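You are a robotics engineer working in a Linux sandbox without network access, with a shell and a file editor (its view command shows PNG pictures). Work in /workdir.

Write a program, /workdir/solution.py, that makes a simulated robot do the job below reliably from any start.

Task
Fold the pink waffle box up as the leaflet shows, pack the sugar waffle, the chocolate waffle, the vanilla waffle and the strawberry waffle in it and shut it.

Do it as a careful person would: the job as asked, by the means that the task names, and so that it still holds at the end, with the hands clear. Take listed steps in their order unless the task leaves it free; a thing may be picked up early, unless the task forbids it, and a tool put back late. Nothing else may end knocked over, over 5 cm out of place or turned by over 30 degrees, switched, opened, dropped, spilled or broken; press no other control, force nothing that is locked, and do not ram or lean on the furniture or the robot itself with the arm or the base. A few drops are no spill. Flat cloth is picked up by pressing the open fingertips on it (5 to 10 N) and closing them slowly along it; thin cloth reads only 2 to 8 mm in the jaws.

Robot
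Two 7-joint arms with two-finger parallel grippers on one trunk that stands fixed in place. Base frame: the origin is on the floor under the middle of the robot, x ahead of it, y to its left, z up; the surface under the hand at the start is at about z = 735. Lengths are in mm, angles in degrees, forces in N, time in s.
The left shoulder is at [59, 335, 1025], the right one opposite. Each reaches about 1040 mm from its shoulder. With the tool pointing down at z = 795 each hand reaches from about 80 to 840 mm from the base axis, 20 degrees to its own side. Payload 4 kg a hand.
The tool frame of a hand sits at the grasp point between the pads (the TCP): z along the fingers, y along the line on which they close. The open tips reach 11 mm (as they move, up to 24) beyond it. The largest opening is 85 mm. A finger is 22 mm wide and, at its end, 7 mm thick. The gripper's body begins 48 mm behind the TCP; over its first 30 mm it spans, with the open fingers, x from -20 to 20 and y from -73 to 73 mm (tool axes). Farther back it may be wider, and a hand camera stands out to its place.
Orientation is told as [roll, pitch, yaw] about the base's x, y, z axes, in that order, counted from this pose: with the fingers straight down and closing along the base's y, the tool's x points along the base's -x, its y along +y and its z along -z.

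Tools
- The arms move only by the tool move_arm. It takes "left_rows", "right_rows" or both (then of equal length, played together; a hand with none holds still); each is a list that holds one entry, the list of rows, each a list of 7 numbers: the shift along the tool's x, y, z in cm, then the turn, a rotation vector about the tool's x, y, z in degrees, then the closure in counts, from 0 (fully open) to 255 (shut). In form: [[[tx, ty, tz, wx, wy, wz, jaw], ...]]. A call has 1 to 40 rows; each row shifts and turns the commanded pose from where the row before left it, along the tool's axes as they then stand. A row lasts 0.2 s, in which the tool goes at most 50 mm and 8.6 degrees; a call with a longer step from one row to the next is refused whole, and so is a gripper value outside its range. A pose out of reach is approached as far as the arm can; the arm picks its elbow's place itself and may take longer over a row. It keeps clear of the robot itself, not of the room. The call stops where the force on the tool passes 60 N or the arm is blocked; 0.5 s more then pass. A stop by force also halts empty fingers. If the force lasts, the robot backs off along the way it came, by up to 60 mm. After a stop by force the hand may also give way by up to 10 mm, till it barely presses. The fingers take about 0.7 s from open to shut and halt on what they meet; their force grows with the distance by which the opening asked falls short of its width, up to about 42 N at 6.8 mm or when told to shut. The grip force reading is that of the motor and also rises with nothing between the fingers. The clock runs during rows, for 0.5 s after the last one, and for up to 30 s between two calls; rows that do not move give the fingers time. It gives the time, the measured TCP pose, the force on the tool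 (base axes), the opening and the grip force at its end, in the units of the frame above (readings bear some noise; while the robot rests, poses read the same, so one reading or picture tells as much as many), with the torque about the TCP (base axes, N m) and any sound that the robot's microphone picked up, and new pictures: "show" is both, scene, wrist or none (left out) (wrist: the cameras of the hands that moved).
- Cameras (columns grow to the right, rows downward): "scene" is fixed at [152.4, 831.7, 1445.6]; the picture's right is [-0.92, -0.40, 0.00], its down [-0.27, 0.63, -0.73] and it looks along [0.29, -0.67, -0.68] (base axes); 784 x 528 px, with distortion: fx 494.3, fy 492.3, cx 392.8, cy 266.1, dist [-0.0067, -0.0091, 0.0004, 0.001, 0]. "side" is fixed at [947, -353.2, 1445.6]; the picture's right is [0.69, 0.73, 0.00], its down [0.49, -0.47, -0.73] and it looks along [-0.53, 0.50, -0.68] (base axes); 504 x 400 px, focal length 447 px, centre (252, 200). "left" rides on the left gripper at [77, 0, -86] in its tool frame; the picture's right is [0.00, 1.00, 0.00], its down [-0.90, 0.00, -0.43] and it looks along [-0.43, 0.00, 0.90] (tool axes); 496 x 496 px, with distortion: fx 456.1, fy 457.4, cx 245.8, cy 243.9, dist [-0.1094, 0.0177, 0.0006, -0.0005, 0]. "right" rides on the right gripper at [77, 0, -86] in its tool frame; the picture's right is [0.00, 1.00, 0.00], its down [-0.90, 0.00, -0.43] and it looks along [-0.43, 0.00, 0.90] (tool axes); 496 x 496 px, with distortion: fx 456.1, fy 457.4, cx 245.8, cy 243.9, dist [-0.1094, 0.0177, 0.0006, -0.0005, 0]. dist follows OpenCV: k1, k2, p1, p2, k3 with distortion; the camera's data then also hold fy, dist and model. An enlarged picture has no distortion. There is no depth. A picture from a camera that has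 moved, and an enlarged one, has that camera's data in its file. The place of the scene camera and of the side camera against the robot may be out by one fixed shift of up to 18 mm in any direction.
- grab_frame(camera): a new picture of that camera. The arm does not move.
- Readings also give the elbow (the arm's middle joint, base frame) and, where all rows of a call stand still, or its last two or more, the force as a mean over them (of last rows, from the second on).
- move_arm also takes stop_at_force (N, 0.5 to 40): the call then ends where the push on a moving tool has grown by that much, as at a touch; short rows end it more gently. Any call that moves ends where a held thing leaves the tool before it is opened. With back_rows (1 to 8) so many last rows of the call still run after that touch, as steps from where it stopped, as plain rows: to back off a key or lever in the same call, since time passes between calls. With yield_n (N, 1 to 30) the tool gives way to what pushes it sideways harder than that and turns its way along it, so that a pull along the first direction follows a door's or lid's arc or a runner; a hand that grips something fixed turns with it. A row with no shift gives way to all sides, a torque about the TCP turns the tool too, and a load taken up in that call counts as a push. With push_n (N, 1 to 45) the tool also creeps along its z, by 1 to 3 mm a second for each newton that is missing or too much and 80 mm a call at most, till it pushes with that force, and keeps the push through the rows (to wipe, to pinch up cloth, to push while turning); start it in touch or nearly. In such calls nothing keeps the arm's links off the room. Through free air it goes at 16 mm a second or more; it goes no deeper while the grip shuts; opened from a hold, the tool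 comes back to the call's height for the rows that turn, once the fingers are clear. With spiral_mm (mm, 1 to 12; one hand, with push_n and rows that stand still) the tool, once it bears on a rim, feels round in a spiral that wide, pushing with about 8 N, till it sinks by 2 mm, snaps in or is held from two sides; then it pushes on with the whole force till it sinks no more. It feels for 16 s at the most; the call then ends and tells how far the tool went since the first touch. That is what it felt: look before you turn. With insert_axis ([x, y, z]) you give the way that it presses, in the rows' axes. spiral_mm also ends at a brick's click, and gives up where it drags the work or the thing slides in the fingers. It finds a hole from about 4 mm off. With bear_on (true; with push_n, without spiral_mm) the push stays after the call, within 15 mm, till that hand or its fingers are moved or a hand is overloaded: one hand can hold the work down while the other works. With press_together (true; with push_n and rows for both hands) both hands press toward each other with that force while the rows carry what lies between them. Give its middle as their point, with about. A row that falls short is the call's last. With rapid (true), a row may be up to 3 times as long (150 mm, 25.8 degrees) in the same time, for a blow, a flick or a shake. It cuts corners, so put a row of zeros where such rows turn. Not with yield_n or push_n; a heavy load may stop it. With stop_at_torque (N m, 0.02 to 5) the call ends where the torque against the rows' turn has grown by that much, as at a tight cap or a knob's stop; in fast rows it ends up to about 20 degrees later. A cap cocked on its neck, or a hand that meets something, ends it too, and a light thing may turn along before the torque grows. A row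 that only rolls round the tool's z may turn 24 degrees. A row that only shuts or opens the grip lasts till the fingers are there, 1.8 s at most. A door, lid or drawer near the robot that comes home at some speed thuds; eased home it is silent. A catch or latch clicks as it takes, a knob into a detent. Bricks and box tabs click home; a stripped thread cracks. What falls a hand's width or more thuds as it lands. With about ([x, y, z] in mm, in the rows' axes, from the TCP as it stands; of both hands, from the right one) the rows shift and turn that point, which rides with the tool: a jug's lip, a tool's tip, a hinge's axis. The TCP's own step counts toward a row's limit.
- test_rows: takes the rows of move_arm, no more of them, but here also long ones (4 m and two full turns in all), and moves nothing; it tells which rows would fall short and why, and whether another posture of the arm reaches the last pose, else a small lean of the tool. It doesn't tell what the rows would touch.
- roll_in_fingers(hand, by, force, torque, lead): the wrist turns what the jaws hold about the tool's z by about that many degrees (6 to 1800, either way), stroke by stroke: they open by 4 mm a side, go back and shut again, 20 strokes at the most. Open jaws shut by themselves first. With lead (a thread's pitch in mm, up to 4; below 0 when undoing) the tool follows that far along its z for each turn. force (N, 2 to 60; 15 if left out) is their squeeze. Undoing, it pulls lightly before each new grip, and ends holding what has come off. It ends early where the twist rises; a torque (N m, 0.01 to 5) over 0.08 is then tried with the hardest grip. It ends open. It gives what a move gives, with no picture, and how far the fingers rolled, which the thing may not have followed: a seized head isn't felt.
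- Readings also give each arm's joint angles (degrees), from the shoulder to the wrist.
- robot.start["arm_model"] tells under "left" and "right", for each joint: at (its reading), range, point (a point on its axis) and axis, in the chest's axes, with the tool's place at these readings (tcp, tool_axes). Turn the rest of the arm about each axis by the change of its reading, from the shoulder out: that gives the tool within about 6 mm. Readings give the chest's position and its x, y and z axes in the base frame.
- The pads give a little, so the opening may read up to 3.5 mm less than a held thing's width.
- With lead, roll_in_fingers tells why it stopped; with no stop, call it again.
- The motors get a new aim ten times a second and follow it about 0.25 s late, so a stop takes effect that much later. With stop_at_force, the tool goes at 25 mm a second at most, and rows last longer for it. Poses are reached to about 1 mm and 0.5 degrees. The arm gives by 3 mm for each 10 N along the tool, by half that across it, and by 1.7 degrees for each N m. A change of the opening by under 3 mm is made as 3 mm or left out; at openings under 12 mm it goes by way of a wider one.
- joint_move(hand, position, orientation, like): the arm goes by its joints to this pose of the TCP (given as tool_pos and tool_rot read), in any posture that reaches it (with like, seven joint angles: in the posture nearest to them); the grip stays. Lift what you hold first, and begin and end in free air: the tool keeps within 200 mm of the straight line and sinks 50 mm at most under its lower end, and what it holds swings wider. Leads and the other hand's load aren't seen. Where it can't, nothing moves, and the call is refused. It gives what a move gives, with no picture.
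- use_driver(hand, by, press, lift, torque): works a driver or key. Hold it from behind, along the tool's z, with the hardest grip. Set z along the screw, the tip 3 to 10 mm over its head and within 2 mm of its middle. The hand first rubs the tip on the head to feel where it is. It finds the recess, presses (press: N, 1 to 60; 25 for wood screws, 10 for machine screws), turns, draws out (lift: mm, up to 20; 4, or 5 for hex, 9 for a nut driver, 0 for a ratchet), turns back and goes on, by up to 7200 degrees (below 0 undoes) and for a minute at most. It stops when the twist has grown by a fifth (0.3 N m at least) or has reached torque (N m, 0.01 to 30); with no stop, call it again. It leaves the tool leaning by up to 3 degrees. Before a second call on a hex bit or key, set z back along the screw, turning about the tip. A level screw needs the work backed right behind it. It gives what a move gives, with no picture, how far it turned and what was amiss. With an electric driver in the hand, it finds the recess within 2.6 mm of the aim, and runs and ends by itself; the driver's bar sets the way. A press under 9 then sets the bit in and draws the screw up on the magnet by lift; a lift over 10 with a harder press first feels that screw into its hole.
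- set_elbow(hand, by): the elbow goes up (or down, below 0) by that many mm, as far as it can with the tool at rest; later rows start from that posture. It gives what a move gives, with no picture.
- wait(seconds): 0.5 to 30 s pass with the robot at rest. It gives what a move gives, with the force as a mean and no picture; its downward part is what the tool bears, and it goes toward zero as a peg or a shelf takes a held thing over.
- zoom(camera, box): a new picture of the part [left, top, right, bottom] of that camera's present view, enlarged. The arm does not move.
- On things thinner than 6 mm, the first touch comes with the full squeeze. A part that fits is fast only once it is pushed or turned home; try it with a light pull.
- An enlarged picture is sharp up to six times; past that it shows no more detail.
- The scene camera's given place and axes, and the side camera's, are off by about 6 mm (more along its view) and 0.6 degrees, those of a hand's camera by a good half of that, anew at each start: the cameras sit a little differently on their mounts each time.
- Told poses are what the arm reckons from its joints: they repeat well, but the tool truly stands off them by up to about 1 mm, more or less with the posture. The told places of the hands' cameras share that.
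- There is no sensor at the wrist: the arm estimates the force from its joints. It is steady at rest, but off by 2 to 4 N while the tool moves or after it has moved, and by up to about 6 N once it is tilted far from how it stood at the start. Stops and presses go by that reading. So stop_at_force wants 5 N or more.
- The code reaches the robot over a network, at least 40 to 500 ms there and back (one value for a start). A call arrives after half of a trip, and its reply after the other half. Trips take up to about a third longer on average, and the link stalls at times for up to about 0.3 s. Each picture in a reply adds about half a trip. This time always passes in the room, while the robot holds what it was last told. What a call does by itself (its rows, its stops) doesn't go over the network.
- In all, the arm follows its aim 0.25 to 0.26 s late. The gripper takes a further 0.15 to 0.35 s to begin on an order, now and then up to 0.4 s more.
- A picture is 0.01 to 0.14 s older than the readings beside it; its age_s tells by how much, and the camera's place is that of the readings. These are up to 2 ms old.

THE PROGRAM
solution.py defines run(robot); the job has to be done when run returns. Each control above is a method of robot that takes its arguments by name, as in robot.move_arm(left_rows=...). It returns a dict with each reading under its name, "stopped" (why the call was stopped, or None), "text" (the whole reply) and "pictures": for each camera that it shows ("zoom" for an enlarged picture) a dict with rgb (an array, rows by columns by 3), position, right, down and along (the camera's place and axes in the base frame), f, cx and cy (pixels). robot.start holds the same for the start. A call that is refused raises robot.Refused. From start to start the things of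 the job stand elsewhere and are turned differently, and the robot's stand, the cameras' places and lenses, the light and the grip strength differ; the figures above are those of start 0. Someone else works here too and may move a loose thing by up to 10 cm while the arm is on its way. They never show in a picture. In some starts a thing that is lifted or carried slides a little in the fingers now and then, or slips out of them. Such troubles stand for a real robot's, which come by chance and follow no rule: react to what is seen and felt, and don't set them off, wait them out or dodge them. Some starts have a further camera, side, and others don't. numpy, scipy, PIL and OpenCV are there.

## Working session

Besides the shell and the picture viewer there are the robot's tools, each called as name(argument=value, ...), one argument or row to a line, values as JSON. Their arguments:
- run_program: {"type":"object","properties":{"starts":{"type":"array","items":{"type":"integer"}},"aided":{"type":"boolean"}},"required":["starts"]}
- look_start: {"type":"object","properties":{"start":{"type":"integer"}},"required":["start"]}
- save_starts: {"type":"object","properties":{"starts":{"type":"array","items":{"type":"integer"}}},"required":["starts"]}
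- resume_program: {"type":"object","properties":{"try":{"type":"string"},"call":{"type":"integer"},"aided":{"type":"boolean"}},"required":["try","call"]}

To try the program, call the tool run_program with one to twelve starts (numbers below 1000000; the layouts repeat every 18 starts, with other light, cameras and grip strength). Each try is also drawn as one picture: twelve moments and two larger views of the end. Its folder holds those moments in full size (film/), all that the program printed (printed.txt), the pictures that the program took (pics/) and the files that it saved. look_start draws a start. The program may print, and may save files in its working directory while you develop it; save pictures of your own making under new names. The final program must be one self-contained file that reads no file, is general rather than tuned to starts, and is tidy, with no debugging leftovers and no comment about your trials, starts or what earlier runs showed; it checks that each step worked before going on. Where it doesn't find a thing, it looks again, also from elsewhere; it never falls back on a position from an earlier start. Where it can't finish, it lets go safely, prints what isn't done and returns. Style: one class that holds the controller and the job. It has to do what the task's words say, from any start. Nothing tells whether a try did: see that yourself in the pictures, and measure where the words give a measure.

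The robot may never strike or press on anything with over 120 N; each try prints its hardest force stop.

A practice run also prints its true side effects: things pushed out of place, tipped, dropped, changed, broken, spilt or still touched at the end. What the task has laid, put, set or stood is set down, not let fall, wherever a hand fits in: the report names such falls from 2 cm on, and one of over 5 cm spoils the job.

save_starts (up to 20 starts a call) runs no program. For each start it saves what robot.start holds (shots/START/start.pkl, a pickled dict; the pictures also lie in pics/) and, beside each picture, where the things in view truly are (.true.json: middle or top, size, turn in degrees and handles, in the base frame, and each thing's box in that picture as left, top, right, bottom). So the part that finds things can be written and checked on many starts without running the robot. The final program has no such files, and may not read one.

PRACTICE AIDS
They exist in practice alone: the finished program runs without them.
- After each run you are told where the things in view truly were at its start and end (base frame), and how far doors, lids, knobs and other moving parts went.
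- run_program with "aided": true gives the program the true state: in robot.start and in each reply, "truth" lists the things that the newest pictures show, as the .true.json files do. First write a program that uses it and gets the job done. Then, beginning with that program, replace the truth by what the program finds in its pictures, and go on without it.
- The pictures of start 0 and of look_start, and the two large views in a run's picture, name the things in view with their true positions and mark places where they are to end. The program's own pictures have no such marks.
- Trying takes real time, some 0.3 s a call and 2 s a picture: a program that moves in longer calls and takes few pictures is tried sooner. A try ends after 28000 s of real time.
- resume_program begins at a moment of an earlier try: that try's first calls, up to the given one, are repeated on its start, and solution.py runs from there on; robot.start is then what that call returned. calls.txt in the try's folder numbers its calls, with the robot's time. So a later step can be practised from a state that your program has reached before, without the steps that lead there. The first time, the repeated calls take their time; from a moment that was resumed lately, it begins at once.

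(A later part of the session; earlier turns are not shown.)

```bash
cd /workdir; wc -l src/*.py; cat src/a_head.py src/b_arm.py
```

```text
  250 src/a_head.py
  170 src/b_arm.py
  215 src/c_see.py
  174 src/d_fold.py
  131 src/dev.py
   71 src/e_lid.py
   94 src/f_pack.py
  153 src/g_job.py
   18 src/z_run.py
 1276 total
"""Folds a roll-front waffle box from its flat blank, packs four waffles in it and shuts it.

Box frame: origin on the table under the middle of the box's floor, y from the front wall to the lid,
x across and away from the robot, z up. A pose on the table is (x, y, yaw).
Lengths are in mm, angles in degrees, forces in N.
"""
import re

import cv2
import numpy as np
from scipy.optimize import least_squares
from scipy.spatial.transform import Rotation

LEFT, RIGHT = "left", "right"
ACROSS, UP = np.array([1.0, 0.0, 0.0]), np.array([0.0, 0.0, 1.0])
TOOL_DOWN = np.diag([-1.0, 1.0, -1.0])
TABLE = 735.0

# The arms and their grippers.
FULL_OPENING = 85.0
PAD_HALF_WIDTH, PAD_THICKNESS = 11.0, 6.5
GIVE_SIDEWAYS, GIVE_DOWN = 0.7, 0.6
WRIST_TO_TCP, SHORTEST_REACH, LONGEST_REACH = 309.5, 252.0, 700.0
PRESSING_REACH, PRESSING_MOMENT = 835.0, 25000.0
MIDDLE_YAW = {LEFT: 120.0, RIGHT: -100.0}

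# How far the mount of a fixed camera and that of a hand's camera may be off: shifts, then turns.
MOUNT_DOUBT = (np.array([6.0, 6.0, 8.0, 0.3, 0.3, 0.3]), np.array([1.5, 1.5, 2.0, 0.15, 0.15, 0.15]))

# The card's colour shows this far beyond its edges.
FRINGE = 1.7

# The blank, measured between the middles of its creases.
CARD = 2.0
HALF_X, HALF_Y = 106.3, 85.5
WALL, RIM, INNER = 48.5, 5.7, 45.5
EAR_Y = 82.7
LID, LID_HALF_X, WING, FLAP = 161.5, 102.0, 38.5, 40.0
LID_Y = HALF_Y + WALL


def strip(root, end, length):
    """The outline of a panel with these half widths at its crease and at its end."""
    return np.array([(-root, 0.0), (root, 0.0), (end, length), (-end, length)])


FRONT_EAR = np.array([(1.2, 0.0), (45.6, 0.0), (45.6, 40.0), (35.2, 58.3), (1.2, 58.3)])
BACK_EAR = np.array([(1.2, 0.0), (45.6, 0.0), (45.6, 37.0), (35.6, 54.6), (1.2, 54.6)])
WING_OUTLINE = np.array([(4.5, 0.0), (157.0, 0.0), (139.6, 39.8), (51.5, 39.8), (34.0, 31.0), (19.5, 20.3), (10.0, 10.0)])

# Each panel: the one it hangs on, its crease's place and heading there, and its outline (x along the crease).
PANELS = {
    "floor": (None, (0.0, 0.0), 0.0, strip(HALF_X, HALF_X, 2 * HALF_Y) - (0.0, HALF_Y)),
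    "far wall": ("floor", (HALF_X, 0.0), -90.0, strip(EAR_Y, EAR_Y, 47.7)),
    "near wall": ("floor", (-HALF_X, 0.0), 90.0, strip(EAR_Y, EAR_Y, 47.7)),
    "far front ear": ("far wall", (EAR_Y, 0.0), -90.0, FRONT_EAR * (-1, 1)),
    "far back ear": ("far wall", (-EAR_Y, 0.0), 90.0, BACK_EAR),
    "near front ear": ("near wall", (-EAR_Y, 0.0), 90.0, FRONT_EAR),
    "near back ear": ("near wall", (EAR_Y, 0.0), -90.0, BACK_EAR * (-1, 1)),
    "front wall": ("floor", (0.0, -HALF_Y), 180.0, strip(105.5, 105.5, WALL)),
    "rim": ("front wall", (0.0, WALL), 0.0, strip(102.5, 102.5, RIM)),
    "inner wall": ("rim", (0.0, RIM), 0.0, strip(102.5, 100.3, INNER + 0.5)),
    "back wall": ("floor", (0.0, HALF_Y), 0.0, strip(105.5, 105.5, WALL)),
    "lid": ("back wall", (0.0, WALL), 0.0, strip(LID_HALF_X, LID_HALF_X, LID)),
    "far wing": ("lid", (LID_HALF_X, 0.0), -90.0, WING_OUTLINE * (-1, 1)),
    "near wing": ("lid", (-LID_HALF_X, 0.0), 90.0, WING_OUTLINE),
    "flap": ("lid", (0.0, LID), 0.0, strip(96.3, 85.2, FLAP + 0.7)),
}

# The other things: half sizes, and the leaflet's face from the middle of its foot.
TRAY = np.array([85.0, 125.0, 12.0])
WAFFLE = np.array([42.0, 27.5, 20.0])
POCKET_PITCH = np.array([15.6, 16.3])
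LEAFLET_HALF_WIDTH, LEAFLET_SLOPE = 210.0, 0.506

# Where each waffle goes in the box, with the fingertips' height: by the front wall the knuckles have to clear the rim.
BEDS = {"sugar": (46.0, 40.0, 12.0), "chocolate": (-46.0, 40.0, 12.0),
        "vanilla": (46.0, -27.0, 16.5), "strawberry": (-46.0, -27.0, 16.5)}

# Where the box is taken to slide it: hand, place in the box frame, yaw, and the fingertips' height.
HANDLES = {"far wall": (LEFT, HALF_X, 0.0, 90.0, 14.0), "near wall": (LEFT, -HALF_X, 0.0, 90.0, 14.0),
           "front wall": (RIGHT, 0.0, RIM / 2 - HALF_Y, 0.0, 26.0)}

# The outermost places of the hands in each step: hand, fingertips in the box frame, yaw, lean toward +y, opening.
STATIONS = {
    "far wall": [(RIGHT, -70, 0, 2, -90, -20, 85), (LEFT, 176, 0, 0, 0, 0, 70), (LEFT, 110, 0, 14, 90, 0, 45)],
    "near wall": [(RIGHT, 30, 0, 2, -90, -20, 85), (LEFT, -176, 0, 0, 0, 0, 70)],
    "back ears": [(RIGHT, 0, -35, 2, -90, -20, 85), (LEFT, 141, 123, 17, 90, 0, 22), (LEFT, -141, 123, 17, 90, 0, 22)],
    "front ears": [(RIGHT, 141, -123, 17, -90, -12, 22), (RIGHT, -141, -123, 17, -90, 0, 22)],
    "front wall": [(RIGHT, 0, -206, 0, -90, 0, 60), (RIGHT, 0, -60, 9, 0, 0, 40), (LEFT, 110, 0, 14, 90, 0, 45)],
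    "far wing": [(RIGHT, -62, 219, 2, -90, -36, 85), (LEFT, 162, 229, 0, 0, 0, 55), (LEFT, 110, 0, 14, 90, 0, 45)],
    "near wing": [(RIGHT, 25, 219, 2, -90, -36, 85), (LEFT, -162, 229, 0, 0, 0, 55)],
    "flap": [(RIGHT, 0, 195, 2, -90, -36, 85), (LEFT, 0, 356, 0, 270, 0, 70)],
    "back wall": [(LEFT, 102, 208, 52, 90, 50, 30), (LEFT, 102, 73, 77, 90, -40, 0)],
    "packing": [(RIGHT, 46, 40, 12, 0, 0, 58), (RIGHT, -46, -27, 16, 0, 0, 58)],
    "lid": [(LEFT, 0, 348, 45, 180, 33, 76), (LEFT, 0, 55, 26, 180, 33, 76)],
}
# The steps that are best done at one place, with the pose of the box that suits the arms best.
STAGES = [(("far wall", "near wall", "back ears", "front ears", "front wall"), (480.0, 220.0, 0.0)),
          (("far wing", "near wing", "flap", "back wall", "packing", "lid"), (480.0, 50.0, 0.0))]


def sin(angle):
    return np.sin(np.radians(angle))


def cos(angle):
    return np.cos(np.radians(angle))


def turn(axis, angle):
    """The matrix of a turn about an axis."""
    return cv2.Rodrigues(np.radians(angle) * np.asarray(axis, float))[0]


def wrap(angle, period=360.0):
    return (angle + period / 2) % period - period / 2


def attitude(yaw, lean_x=0.0, lean_y=0.0):
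    """Tool axes for fingers that point down, with the wrist leaning toward +x and +y."""
    return turn([-lean_y, lean_x, 0.0], 1.0) @ turn(UP, yaw) @ TOOL_DOWN


def attitude_of(axes):
    """The yaw and the two leans that give these tool axes."""
    back = -axes[:, 2]
    lean = np.degrees(np.arccos(np.clip(back[2], -1, 1))) * back[:2] / max(np.hypot(*back[:2]), 1e-9)
    upright = turn([lean[1], -lean[0], 0.0], 1.0) @ axes @ TOOL_DOWN
    return np.array([np.degrees(np.arctan2(upright[1, 0], upright[0, 0])), *lean])


def tip_reach(opening):
    """How far the fingertips stand beyond the TCP."""
    return 23.7 - 0.94 * (56.96 - np.sqrt(57.15 ** 2 - (opening / 2 - 4.7) ** 2))


def hand_corners(opening):
    """The outermost points of a hand and its camera, in the tool frame."""
    tip, knuckle = tip_reach(opening), opening / 2 + 33.0
    half = np.array([(11, opening / 2 + PAD_THICKNESS, tip), (-11, opening / 2 + PAD_THICKNESS, tip),
                     (20, knuckle, tip - 37), (-20, knuckle, tip - 37), (20, max(knuckle, 62), -45), (-20, max(knuckle, 62), -45),
                     (-55, 20, -104), (99, 17, -85), (78, 47, -140)])
    return np.vstack([half, half * (1, -1, 1)])


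def placed(poses, points):
    """Points of a thing in the base frame, for one pose of it or for an array of poses."""
    x, y, yaw = np.moveaxis(np.asarray(poses, float)[..., None], -2, 0)
    u, v, w = np.asarray(points, float).T
    return np.stack([x + u * cos(yaw) - v * sin(yaw), y + u * sin(yaw) + v * cos(yaw), TABLE + w + 0 * x], -1)


def within(pose, points):
    """Points of the base frame in the frame of a thing."""
    return (points - [pose[0], pose[1], TABLE]) @ turn(UP, pose[2])


def grid(*axes):
    """All combinations of these values, one to a row."""
    return np.stack(np.meshgrid(*axes, indexing="ij"), -1).reshape(-1, len(axes))


def steps(reach, step):
    return np.arange(-(reach // step), reach // step + 1) * step


def panel_frames(angles):
    """The axes and the origin of each panel in the box frame, with the creases at these angles."""
    frames = {None: (np.eye(3), CARD / 2 * UP)}
    for name, (parent, crease, heading, _) in PANELS.items():
        axes, origin = frames[parent]
        frames[name] = axes @ turn(UP, heading) @ turn(ACROSS, angles[name]), origin + axes[:, :2] @ crease
    return np.array([frames[name][0] for name in PANELS]), np.array([frames[name][1] for name in PANELS])


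def folded(angles, panels, points):
    """Points, each given in the frame of its panel, in the box frame."""
    axes, origins = panel_frames(angles)
    return np.einsum("nij,nj->ni", axes[panels], points) + origins[panels]


def edge_points(spacing):
    """Points along the panels' outlines: their panels, places and directions."""
    rows = []
    for panel, (*_, outline) in enumerate(PANELS.values()):
        for start, end in zip(outline, np.roll(outline, -1, 0)):
            length = np.linalg.norm(end - start)
            rows += [(panel, *(start + (end - start) * (i + 0.5) / (length // spacing)), 0.0, *(end - start) / length, 0.0)
                     for i in range(int(length // spacing))]
    rows = np.array(rows)
    return rows[:, 0].astype(int), rows[:, 1:4], rows[:, 4:]


# ---------------------------------------------------------------- pictures

def make_view(camera, picture):
    """A picture without its distortion, with its pixels sorted by colour."""
    lens = np.array([[picture["f"], 0, picture["cx"]], [0, picture.get("fy", picture["f"]), picture["cy"]], [0, 0, 1]], float)
    rgb = cv2.undistort(np.ascontiguousarray(picture["rgb"]), lens, np.array(picture.get("dist", np.zeros(5)), float))
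    red, green, blue = np.moveaxis(cv2.GaussianBlur(rgb.astype(np.float32), (0, 0), 0.8) + 4.0, -1, 0)
    redness, yellowness = np.log(red / green), np.log(green / blue)
    return {"camera": camera, "lens": lens, "rgb": rgb, "redness": redness, "yellowness": yellowness, "light": green,
            "position": np.array(picture["position"], float),
            "axes": np.array([picture["right"], picture["down"], picture["along"]], float),
            "pink": (redness > 0.24) & (yellowness < 0.3) & (red > 40),
            "wood": (redness > 0.18) & (yellowness > 0.36) & (red > 40),
            "blue": (redness < -0.03) & (yellowness < 0.05) & (green > 15) & (green < 90),
            "white": (np.abs(redness) < 0.17) & (yellowness < 0.3) & (green > 95)}


def in_camera(view, mount, points):
    """Points in a camera's axes, given its mount's error: a shift and a rotation vector."""
    return ((points - view["position"]) @ view["axes"].T - mount[:3]) @ turn(mount[3:], 1.0)


def to_pixels(view, points):
    """Where points, given in a camera's axes, show in its picture."""
    depth = np.where(points[..., 2:] > 10.0, points[..., 2:], 1e-3)
    return points[..., :2] / depth * view["lens"].diagonal()[:2] + view["lens"][:2, 2]


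def sample(image, pixels):
    """The picture's values at these pixels, interpolated; zero outside it."""
    flat = np.clip(pixels.reshape(-1, 2), -9, 9999).astype(np.float32)
    flat = np.vstack([flat, np.zeros((1000 - len(flat) % 1000, 2), np.float32)]).reshape(-1, 1000, 2)
    values = cv2.remap(image.astype(np.float32), flat, None, cv2.INTER_LINEAR)
    return values.ravel()[:pixels.size // 2].reshape(pixels.shape[:-1])


def silhouette(view, polygons):
    """The pixels that polygons, given in a camera's axes, cover."""
    mask = np.zeros(view["pink"].shape, np.uint8)
    for polygon in polygons:
        corners = []
        for start, end in zip(polygon, np.roll(polygon, -1, 0)):
            if start[2] > 15.0:
                corners.append(start)
            if (start[2] > 15.0) != (end[2] > 15.0):
                corners.append(start + (end - start) * (15.0 - start[2]) / (end[2] - start[2]))
        if corners:
            cv2.fillPoly(mask, [np.round(to_pixels(view, np.array(corners)) * 8).astype(np.int32)], 1, shift=3)
    return mask


def soften(misses, scale):
    """Residuals whose squares grow slowly beyond this scale, so that false matches count little."""
    return np.sign(misses) * scale * np.sqrt(np.log1p((misses / scale) ** 2))


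class WaffleBoxJob:
    """The controller of the two arms and the job that they do."""

    def __init__(self, robot):
        self.robot = robot
        self.reading = robot.start
        chest = np.array(robot.start["chest axes"], float).T
        self.shoulder = {hand: robot.start["chest position"] + chest @ robot.start["arm_model"][hand]["point"][1] for hand in (LEFT, RIGHT)}
        self.aim = {hand: self.pose(hand) for hand in (LEFT, RIGHT)}
        self.opening = {hand: FULL_OPENING for hand in (LEFT, RIGHT)}
        self.relief = {}
        self.clicks = 0
        self.carrying = False
        self.mounts = {camera: np.zeros(6) for camera in robot.start["pictures"]}
        self.angles = dict.fromkeys(PANELS, 0.0)
        self.box, self.tray, self.leaflet = np.zeros(3), None, None

    # ---------------------------------------------------------------- arms

    def pose(self, hand):
        """The measured TCP and tool axes."""
        angles = Rotation.from_euler("xyz", self.reading[hand + "_tool_rot"], degrees=True)
        return np.array(self.reading[hand + "_tool_pos"], float), angles.as_matrix() @ TOOL_DOWN

    def force(self, hand):
        return np.array(self.reading[hand + "_wrist_force"], float)

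    def move(self, hand, way, step=45.0, **options):
        """Goes straight through the waypoints (TCP, axes[, opening]); a repeated one waits for a row.

        Tells whether the hand got to the end. Card that slides off the fingers stops a call, but not the move.
        """
        place, axes = self.aim[hand]
        poses, rows = [], []
        for goal, goal_axes, *opening in way:
            self.opening[hand] = opening[0] if opening else self.opening[hand]
            jaw = int(round(255 * (1 - self.opening[hand] / FULL_OPENING)))
            rotation = Rotation.from_matrix(axes.T @ goal_axes).as_rotvec(degrees=True)
            count = int(max(1, np.ceil(np.linalg.norm(goal - place) / step), np.ceil(np.linalg.norm(rotation) / 8.0)))
            shift, rotation = (goal - place) / count, rotation / count
            for _ in range(count):
                rows.append([*map(float, axes.T @ shift / 10), *map(float, rotation), jaw])
                place, axes = place + shift, axes @ turn(rotation, 1.0)
                poses.append((place, axes, self.opening[hand]))
        self.aim[hand] = place, axes
        for first in range(0, len(rows), 40):
            self.reading = self.robot.move_arm(**{hand + "_rows": [rows[first:first + 40]]}, **options)
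            self.clicks += str(self.reading.get("heard")).count("click")
            if self.reading["stopped"] or "out of reach" in self.reading["text"]:
                self.aim[hand] = self.pose(hand)
                slid = re.search(r"row (\d+).*held thing", self.reading["stopped"] or "")
                if self.carrying or not slid:
                    return False
                return self.move(hand, poses[first + int(slid[1]):] or poses[-1:], step, **options)
        return True

    def shift(self, hand, by, step=45.0, **options):
        place, axes = self.aim[hand]
        return self.move(hand, [(place + by, axes)], step, **options)

    def rest(self, seconds):
        self.reading = self.robot.wait(seconds=seconds)

    def travel(self, hand, goal, goal_axes, opening=None, height=130.0):
        """Rises to this height over the table, crosses over, turning the way the wrist allows, and comes down."""
        place, axes = self.aim[hand]
        level = TABLE + height + tip_reach(0.0)
        start = np.array([place[0], place[1], max(place[2], level)])
        end = np.array([goal[0], goal[1], max(goal[2], level)])
        first, last = attitude_of(axes), attitude_of(goal_axes)
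        first[0], last[0] = MIDDLE_YAW[hand] + wrap(np.array([first[0], last[0]]) - MIDDLE_YAW[hand])
        count = int(max(np.linalg.norm(end - start) / 44, np.linalg.norm(last - first) / 7.8)) + 1
        way = [(start + t * (end - start), attitude(*(first + t * (last - first)))) for t in np.linspace(0, 1, count + 1)]
        opening = self.opening[hand] if opening is None else opening
        way = [way[0]] + [(*pose, opening) for pose in way[1:] + [(goal, goal_axes)]]
        if not self.move(hand, way):
            raise RuntimeError(f"the {hand} hand did not get to its place")

    def swing_to(self, hand, goal, goal_axes):
        """Goes by the joints to a pose in free air, into a posture with the elbow outward and room for the wrist to turn."""
        mirror = 1.0 if hand == RIGHT else -1.0
        bearing = mirror * np.degrees(np.arctan2(*(goal - self.shoulder[hand])[1::-1]))
        like = [bearing - 20.0, 35.0, -30.0, 85.0, 15.0, 65.0, min(160.0 + mirror * attitude_of(goal_axes)[0] - bearing, 165.0)]
        orientation = Rotation.from_matrix(goal_axes @ TOOL_DOWN).as_euler("xyz", degrees=True)
        try:
            self.reading = self.robot.joint_move(hand=hand, position=goal.tolist(), orientation=orientation.tolist(), like=[*map(float, like)])
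        except self.robot.Refused:
            self.travel(hand, goal, goal_axes)
        self.aim[hand] = self.pose(hand)

    # ---------------------------------------------------------------- box frame

    def at(self, x, y, z):
        """A point of the box frame in the base frame."""
        return np.array([*self.box[:2], TABLE]) + self.along(x, y, z)

    def along(self, x, y, z):
        """A vector of the box frame in the base frame."""
        return turn(UP, self.box[2]) @ [x, y, z]

    def axes(self, yaw, lean_x=0.0, lean_y=0.0):
        """An attitude that is told in the box frame."""
        return turn(UP, self.box[2]) @ attitude(yaw, lean_x, lean_y)

    @staticmethod
    def tip_at(point, axes, opening):
        """The TCP pose that puts the middle between the fingertips over a point, their lowest corner at its height."""
        drop = PAD_HALF_WIDTH * abs(axes[2, 0]) + (opening / 2 + PAD_THICKNESS) * abs(axes[2, 1])
        return point + drop * UP - tip_reach(opening) * axes[:, 2], axes

    def confirm_box(self):
        """Refines the box's pose from new views; it must not have changed much."""
        before = self.box
        if not self.locate_box(self.take()) or np.linalg.norm(self.box - before) > 12.0:
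            raise RuntimeError("the box is not where it was")

    def approach(self, hand, goal, goal_axes, opening, height=70.0):
        """Travels to over a pose at the box, and comes down if the box is still there."""
        self.travel(hand, np.array([*goal[:2], TABLE + height + tip_reach(0.0)]), goal_axes, opening, height)
        self.confirm_box()
        if not self.move(hand, [(goal, goal_axes)]):
            raise RuntimeError(f"the {hand} hand met something over the box")

    def hold(self, hand, x, y, axes, push=34.0, against=(0.0, 0.0), height=70.0, level=CARD):
        """Presses the card on the table with both fingertips, till that hand is lifted off.

        The arm pushes sideways as it gives; that push is taken out, or turned against the one to come.
        """
        self.approach(hand, *self.tip_at(self.at(x, y, level + 3), axes, FULL_OPENING), FULL_OPENING, height)
        free = self.force(hand)
        most = min(push, PRESSING_MOMENT / np.linalg.norm((self.aim[hand][0] - self.shoulder[hand])[:2]))
        for push in (float(most), 0.8 * float(most)):
            press = dict(push_n=push, bear_on=True, insert_axis=[float(v) for v in -UP @ axes])
            self.move(hand, [self.aim[hand]] * 4, **press)
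            sideways = (self.force(hand) - free - self.along(*against, 0.0)) * [1, 1, 0]
            if self.move(hand, [(self.aim[hand][0] + GIVE_SIDEWAYS * sideways, axes)] * 3, **press):
                break
        self.relief[hand] = GIVE_DOWN * push * UP - GIVE_SIDEWAYS * sideways
        self.confirm_box()
        if (self.force(hand) - free)[2] < 0.4 * push:
            raise RuntimeError(f"the {hand} hand does not hold the box down")

    def lift_off(self, hand):
        """Unloads a hand that presses along the way it was loaded, so that it drags nothing, and lifts it."""
        start = self.pose(hand)[0]
        place, axes = self.aim[hand]
        eased = place + self.relief.pop(hand, 0.0)
        self.move(hand, [(eased, axes), (eased + 25.0 * UP, axes)], step=10.0)
        for _ in range(2):
            self.aim[hand] = self.pose(hand)
            if self.aim[hand][0][2] > start[2] + 12:
                break
            self.shift(hand, 25.0 * UP, step=12.5)
        self.aim[hand] = self.pose(hand)

    def drag(self, wall, goal):
        """Takes the box by a standing wall and slides it to a new pose (x, y, yaw)."""
        hand, x, y, yaw, tips = HANDLES[wall]
        axes = self.axes(yaw)
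        place = self.tip_at(self.at(x, y, tips), axes, 0.0)[0]
        over = place + 4.0 * self.along(*np.sign([x, y]), 0.0)
        self.approach(hand, over, axes, 45.0)
        self.move(hand, [(over, axes, 20.0), (place, axes, 0.0)] + [(place, axes)] * 4)
        origin = self.at(0, 0, 0)
        change = np.r_[goal[:2] - self.box[:2], 0.0]
        swing = wrap(goal[2] - self.box[2])
        way = [(origin + t * change + turn(UP, t * swing) @ (place - origin), turn(UP, t * swing) @ axes)
               for t in np.linspace(0, 1, 2 + int(max(np.linalg.norm(change) / 20, abs(swing) / 4)))]
        self.box = np.array(goal, float)
        self.move(hand, way + way[-1:] + [(*way[-1], 45.0)] * 4)
```

```bash
cd /workdir; cat src/c_see.py
```

```text
    # ---------------------------------------------------------------- finding things

    def seen(self, view, points):
        """Points of the base frame in the axes of a view's camera."""
        return in_camera(view, self.mounts[view["camera"]], points)

    def agreement(self, views, colour, poses, inside, outside=None):
        """For each pose of a thing: how well its points show in its colour, and those around it as table."""
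        score = np.zeros(len(poses))
        for view in views:
            own, wood = view[colour].astype(np.float32), view["wood"].astype(np.float32)
            for points, image in ((inside, own - 2 * wood), (outside, 0.5 * wood - own)):
                for first in range(0, len(poses) * (points is not None), 5000):
                    pixels = to_pixels(view, self.seen(view, placed(poses[first:first + 5000], points)))
                    score[first:first + 5000] += sample(image, pixels).mean(1)
        return score

    def search(self, views, colour, around, reach, swing, inside, outside=None, step=12.0):
        """The pose of a thing that agrees best with the views, and how well it does."""
        best = np.asarray(around, float)
        for _ in range(3):
            poses = best + grid(steps(reach, step), steps(reach, step), steps(swing, step / 3))
            score = self.agreement(views, colour, poses, inside, outside)
            best = poses[np.argmax(score - 1e-5 * np.linalg.norm(poses - best, axis=1))]
            reach, swing, step = 1.5 * step, step / 2, step / 3
        return best, score.max()

    def patch(self, views, colour, size, height=0.0):
        """The middle of the square of this size, on the table in reach, that shows most of a colour."""
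        xs, ys = np.arange(150.0, 900.0, 10.0), np.arange(-600.0, 800.0, 10.0)
        points = grid(xs, ys, [TABLE + height])
        votes = sum(sample(view[colour] - 1.0 * view["wood"], to_pixels(view, self.seen(view, points))) for view in views)
        votes = cv2.blur(np.maximum(votes, -0.2).reshape(len(xs), len(ys)), (int(size / 10),) * 2)
        return np.array([*points[np.argmax(votes), :2], 0.0])

    def box_points(self):
        """Points all over the box as it is folded now, in the box frame."""
        panels, points, _ = edge_points(24.0)
        middles = np.array([[*outline.mean(0), 0.0] for *_, outline in PANELS.values()])
        return folded(self.angles, panels, points + 0.05 * (middles[panels] - points))

    def box_mask(self, view):
        """The pixels of a view that the box should cover."""
        faces = [np.c_[outline, np.full(len(outline), side * CARD / 2)] @ axes.T + origin
                 for axes, origin, (*_, outline) in zip(*panel_frames(self.angles), PANELS.values()) for side in (-1, 1)]
        return silhouette(view, [self.seen(view, placed(self.box, face)) for face in faces])

    def outline_matches(self, view, reach):
        """Pairs the box's outline, as it should show, with the nearest edges between pink and table.

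        Gives the points' panels, their places in them, the outline's normals and the edges' pixels.
        """
        panels, points, directions = edge_points(5.0)

        def shown(which, local):
            return self.seen(view, placed(self.box, folded(self.angles, which, local)))

        mask = self.box_mask(view)
        middle = shown(panels, points)
        pixels = to_pixels(view, middle)
        normals = (to_pixels(view, shown(panels, points + directions)) - pixels)[:, ::-1] * (1, -1)
        normals /= np.linalg.norm(normals, axis=1, keepdims=True) + 1e-9
        normals *= np.sign(sample(mask, pixels - 4 * normals) - sample(mask, pixels + 4 * normals))[:, None]
        face = np.sign(np.sum((to_pixels(view, shown(panels, points + UP)) - pixels) * normals, 1))
        points = points + face[:, None] * CARD / 2 * UP
        pixels = to_pixels(view, shown(panels, points))
        keep = (middle[:, 2] > 40) & (sample(mask, pixels + 2 * normals) < 0.2) & (sample(mask, pixels - 4 * normals) > 0.8)
        keep &= sample(mask, pixels + 7 * normals) < 0.2

        scale = view["lens"][0, 0] / np.maximum(middle[:, 2], 40.0)
        fringe = (FRINGE * scale + 0.3)[:, None] * normals
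        offsets = steps(min(45.0, np.max(scale[keep], initial=1.0) * reach + 2.0), 1.0)
        line = (pixels + fringe)[:, None] + offsets[:, None] * normals[:, None]
        level = sample(view["yellowness"], line) - 0.33
        inward = (2.5 + 1.5 * scale)[:, None, None] * normals[:, None]
        edge = (level < 0) & (np.roll(level, -1, 1) >= 0) & (np.abs(offsets) < scale[:, None] * reach + 1.0)
        edge &= (sample(view["pink"], line - inward) > 0.9) & (sample(view["wood"], line + 3 * normals[:, None]) > 0.9)
        edge[:, -1] = False
        rows = np.flatnonzero(keep & edge.any(1))
        nearest = np.argmin(np.where(edge, np.abs(offsets + 0.5), np.inf), 1)[rows]
        offset = offsets[nearest] + level[rows, nearest] / (level[rows, nearest] - level[rows, nearest + 1])
        return panels[rows], points[rows], normals[rows], pixels[rows] + offset[:, None] * normals[rows]

    def fit_box(self, views, creases=(), cameras=(), reaches=(12.0, 6.0, 3.0)):
        """Fits the box's pose, the angles of some creases and the mounts of some cameras to its outline.

        Gives the length of outline that agrees.
        """
        def state():
            return np.r_[self.box, [self.angles[name] for name in creases], *[self.mounts[name] for name in cameras]]

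        def adopt(values):
            self.box = values[:3].copy()
            self.angles.update(zip(creases, values[3:]))
            self.mounts.update(zip(cameras, values[3 + len(creases):].reshape(-1, 6).copy()))

        def misses(values):
            adopt(values)
            result = []
            for view, (panels, points, normals, pixels) in zip(views, matches):
                shown = self.seen(view, placed(self.box, folded(self.angles, panels, points)))
                scale = view["lens"][0, 0] / shown[:, 2]
                result.append(np.sum((to_pixels(view, shown) - pixels) * normals, 1) / np.hypot(0.8, 0.7 * scale))
            return np.concatenate(result)

        expected = np.r_[state()[:3 + len(creases)], np.zeros(6 * len(cameras))]
        doubt = np.r_[3.0, 3.0, 1.0, [4.0] * len(creases), *[MOUNT_DOUBT[name in (LEFT, RIGHT)] for name in cameras]]
        for reach in reaches:
            matches = [self.outline_matches(view, reach) for view in views]
            softness = max(1.0, reach / 4)
            fit = least_squares(lambda values: np.r_[soften(misses(values), softness), (values - expected) / doubt],
                                state(), method="lm", diff_step=1e-5, x_scale=doubt, ftol=1e-4)
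            agreeing = np.abs(misses(fit.x)) < 1.5
        return 5.0 * agreeing.sum()

    def take(self, *cameras):
        """New views from these cameras, or from all."""
        return [make_view(name, self.robot.grab_frame(camera=name)["pictures"][name]) for name in cameras or self.mounts]

    def track(self, views, colour, pose, inside, outside=None):
        """A thing's pose, which is changed only where another one agrees clearly better with the views."""
        best, score = self.search(views, colour, pose, 120.0, 30.0, inside, outside, step=15.0)
        return best if score > self.agreement(views, colour, pose[None], inside, outside)[0] + 0.25 else pose

    def on_table_colour(self, view):
        """The share of the box's points that a view shows as table, of those that it shows as table or box."""
        pixels = to_pixels(view, self.seen(view, placed(self.box, self.box_points())))
        wood, pink = sample(view["wood"], pixels).sum(), sample(view["pink"], pixels).sum()
        return wood / (wood + pink + 30.0)

    def scan_crease(self, views, crease):
        """Sets a crease to the angle with which the box covers most pink and least table."""
        expected, scores = self.angles[crease], {}
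        for angle in np.r_[expected, np.arange(0.0, 125.0, 8.0)]:
            self.angles[crease] = angle
            scores[angle] = -2.0 * abs(angle - expected)
            for view in views:
                mask = self.box_mask(view).astype(bool)
                area = (np.linalg.norm(view["position"] - self.at(0, 0, 0)) / view["lens"][0, 0]) ** 2
                scores[angle] += min(area, 1.5) * (int(view["pink"][mask].sum()) - int(view["wood"][mask].sum()))
        self.angles[crease] = max(scores, key=scores.get)

    def locate_box(self, views, creases=()):
        """Updates the box's pose and the angles of these creases; tells whether the views bear them out."""
        for crease in creases:
            self.scan_crease(views, crease)
        before = self.box
        self.box = self.track(views, "pink", self.box, self.box_points())
        if self.box is not before:
            self.fit_box(views, reaches=(25.0, 12.0))
            for crease in creases:
                self.scan_crease(views, crease)
        return self.fit_box(views, creases) > 400.0 and max(map(self.on_table_colour, views)) < 0.2

    def locate_neighbours(self, views):
        """Finds the tray and the leaflet, or follows them if they have been moved."""
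        ring = np.vstack([grid(np.linspace(-0.9, 0.9, 10), [-1, 1], [1]), grid([-1, 1], np.linspace(-0.9, 0.9, 10), [1])])
        tray = np.vstack([ring * (TRAY - (4, 4, 2)), ring * (TRAY - (12, 12, 7))]), ring * (TRAY + (10, 10, -12))
        across = np.linspace(-1, 1, 13) * (LEAFLET_HALF_WIDTH - 4)
        face = grid(across, [3.0, 8.0, 50.0, 110.0])
        leaflet = np.c_[LEAFLET_SLOPE * face[:, 1], face], grid([-5.0, -20.0], across, [0.0])
        if self.tray is None:
            pose, score = self.search(views, "blue", self.patch(views, "blue", 200.0), 110.0, 90.0, *tray)
            self.tray = pose if score > 0.6 else None
        else:
            self.tray = self.track(views, "blue", self.tray, *tray)
        if self.leaflet is None:
            middle = self.patch([view for view in views if view["camera"] in (LEFT, RIGHT)], "white", 200.0)
            pose, score = self.search(views, "white", middle - (100.0, 0.0, 0.0), 200.0, 45.0, *leaflet, step=18.0)
            self.leaflet = pose if score > 0.6 else None
        else:
            self.leaflet = self.track(views, "white", self.leaflet, *leaflet)

    def find_waffles(self, view, middle, top=24.0, reach=220.0):
        """The waffles around a point whose tops lie about this high over the table: pose and flavour, clearest first.

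        They are known by their five by three dark pockets, and told apart by the colour of the ridges.
        """
        offsets = steps(reach, 1.0)
        pixels = to_pixels(view, self.seen(view, placed((*middle[:2], 0.0), grid(offsets, offsets, [top]))))
        red = sample(view["rgb"][..., 0], pixels).reshape(len(offsets), -1)
        light = np.log(red + 8.0)
        depth = cv2.GaussianBlur(light, (0, 0), 5.0) - cv2.GaussianBlur(light, (0, 0), 1.3)
        contrast = np.sqrt(cv2.GaussianBlur(depth ** 2, (0, 0), 4.0) + 0.07 ** 2)
        depth = cv2.GaussianBlur(np.tanh(2.0 * depth / contrast), (0, 0), 1.0)
        pockets = grid(steps(2, 1.0), steps(1, 1.0), [0.0]) * (*POCKET_PITCH, 0.0)
        ridges = np.vstack([grid(np.arange(-2.5, 3), steps(1, 1.0), [0.0]), grid(steps(2, 1.0), np.arange(-1.5, 2), [0.0])])
        ridges *= (*POCKET_PITCH, 0.0)

        def score(poses):
            values = [sample(depth, placed(poses, points)[..., 1::-1] + reach).mean(1) for points in (pockets, ridges)]
            return values[0] - values[1]

        smooth = cv2.GaussianBlur(depth, (0, 0), 2.5)
        spots = np.argwhere((smooth == cv2.dilate(smooth, np.ones((7, 7)))) & (smooth > 0.3)) - reach
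        poses = np.array([(*spot, yaw) for spot in spots for yaw in np.arange(0.0, 180.0, 4.0)]).reshape(-1, 3)
        waffles = []
        for pose in poses[np.argsort(-score(poses))[:200]]:
            for step in (1.0, 0.3):
                near = pose + step * grid(*[steps(3, 1.0)] * 3)
                pose = near[np.argmax(score(near))]
            waffles.append((score(pose[None])[0], pose + (*middle[:2], 0.0)))
        found = []
        for value, pose in sorted(waffles, key=lambda waffle: -waffle[0]):
            if value > 1.15 and all(np.linalg.norm(pose[:2] - other[:2]) > 52.0 for other, _ in found):
                found.append((pose, self.flavour(view, placed(pose, ridges + top * UP))))
        return found

    def flavour(self, view, ridges):
        pixels = to_pixels(view, self.seen(view, ridges))
        light, redness, yellowness = (sample(view[name], pixels) for name in ("light", "redness", "yellowness"))
        if np.median(light) < 0.55 * np.percentile(light, 85):
            return "chocolate"
        return "sugar" if np.median(yellowness) > 0.55 else "vanilla" if np.median(redness) < 0.3 else "strawberry"
```

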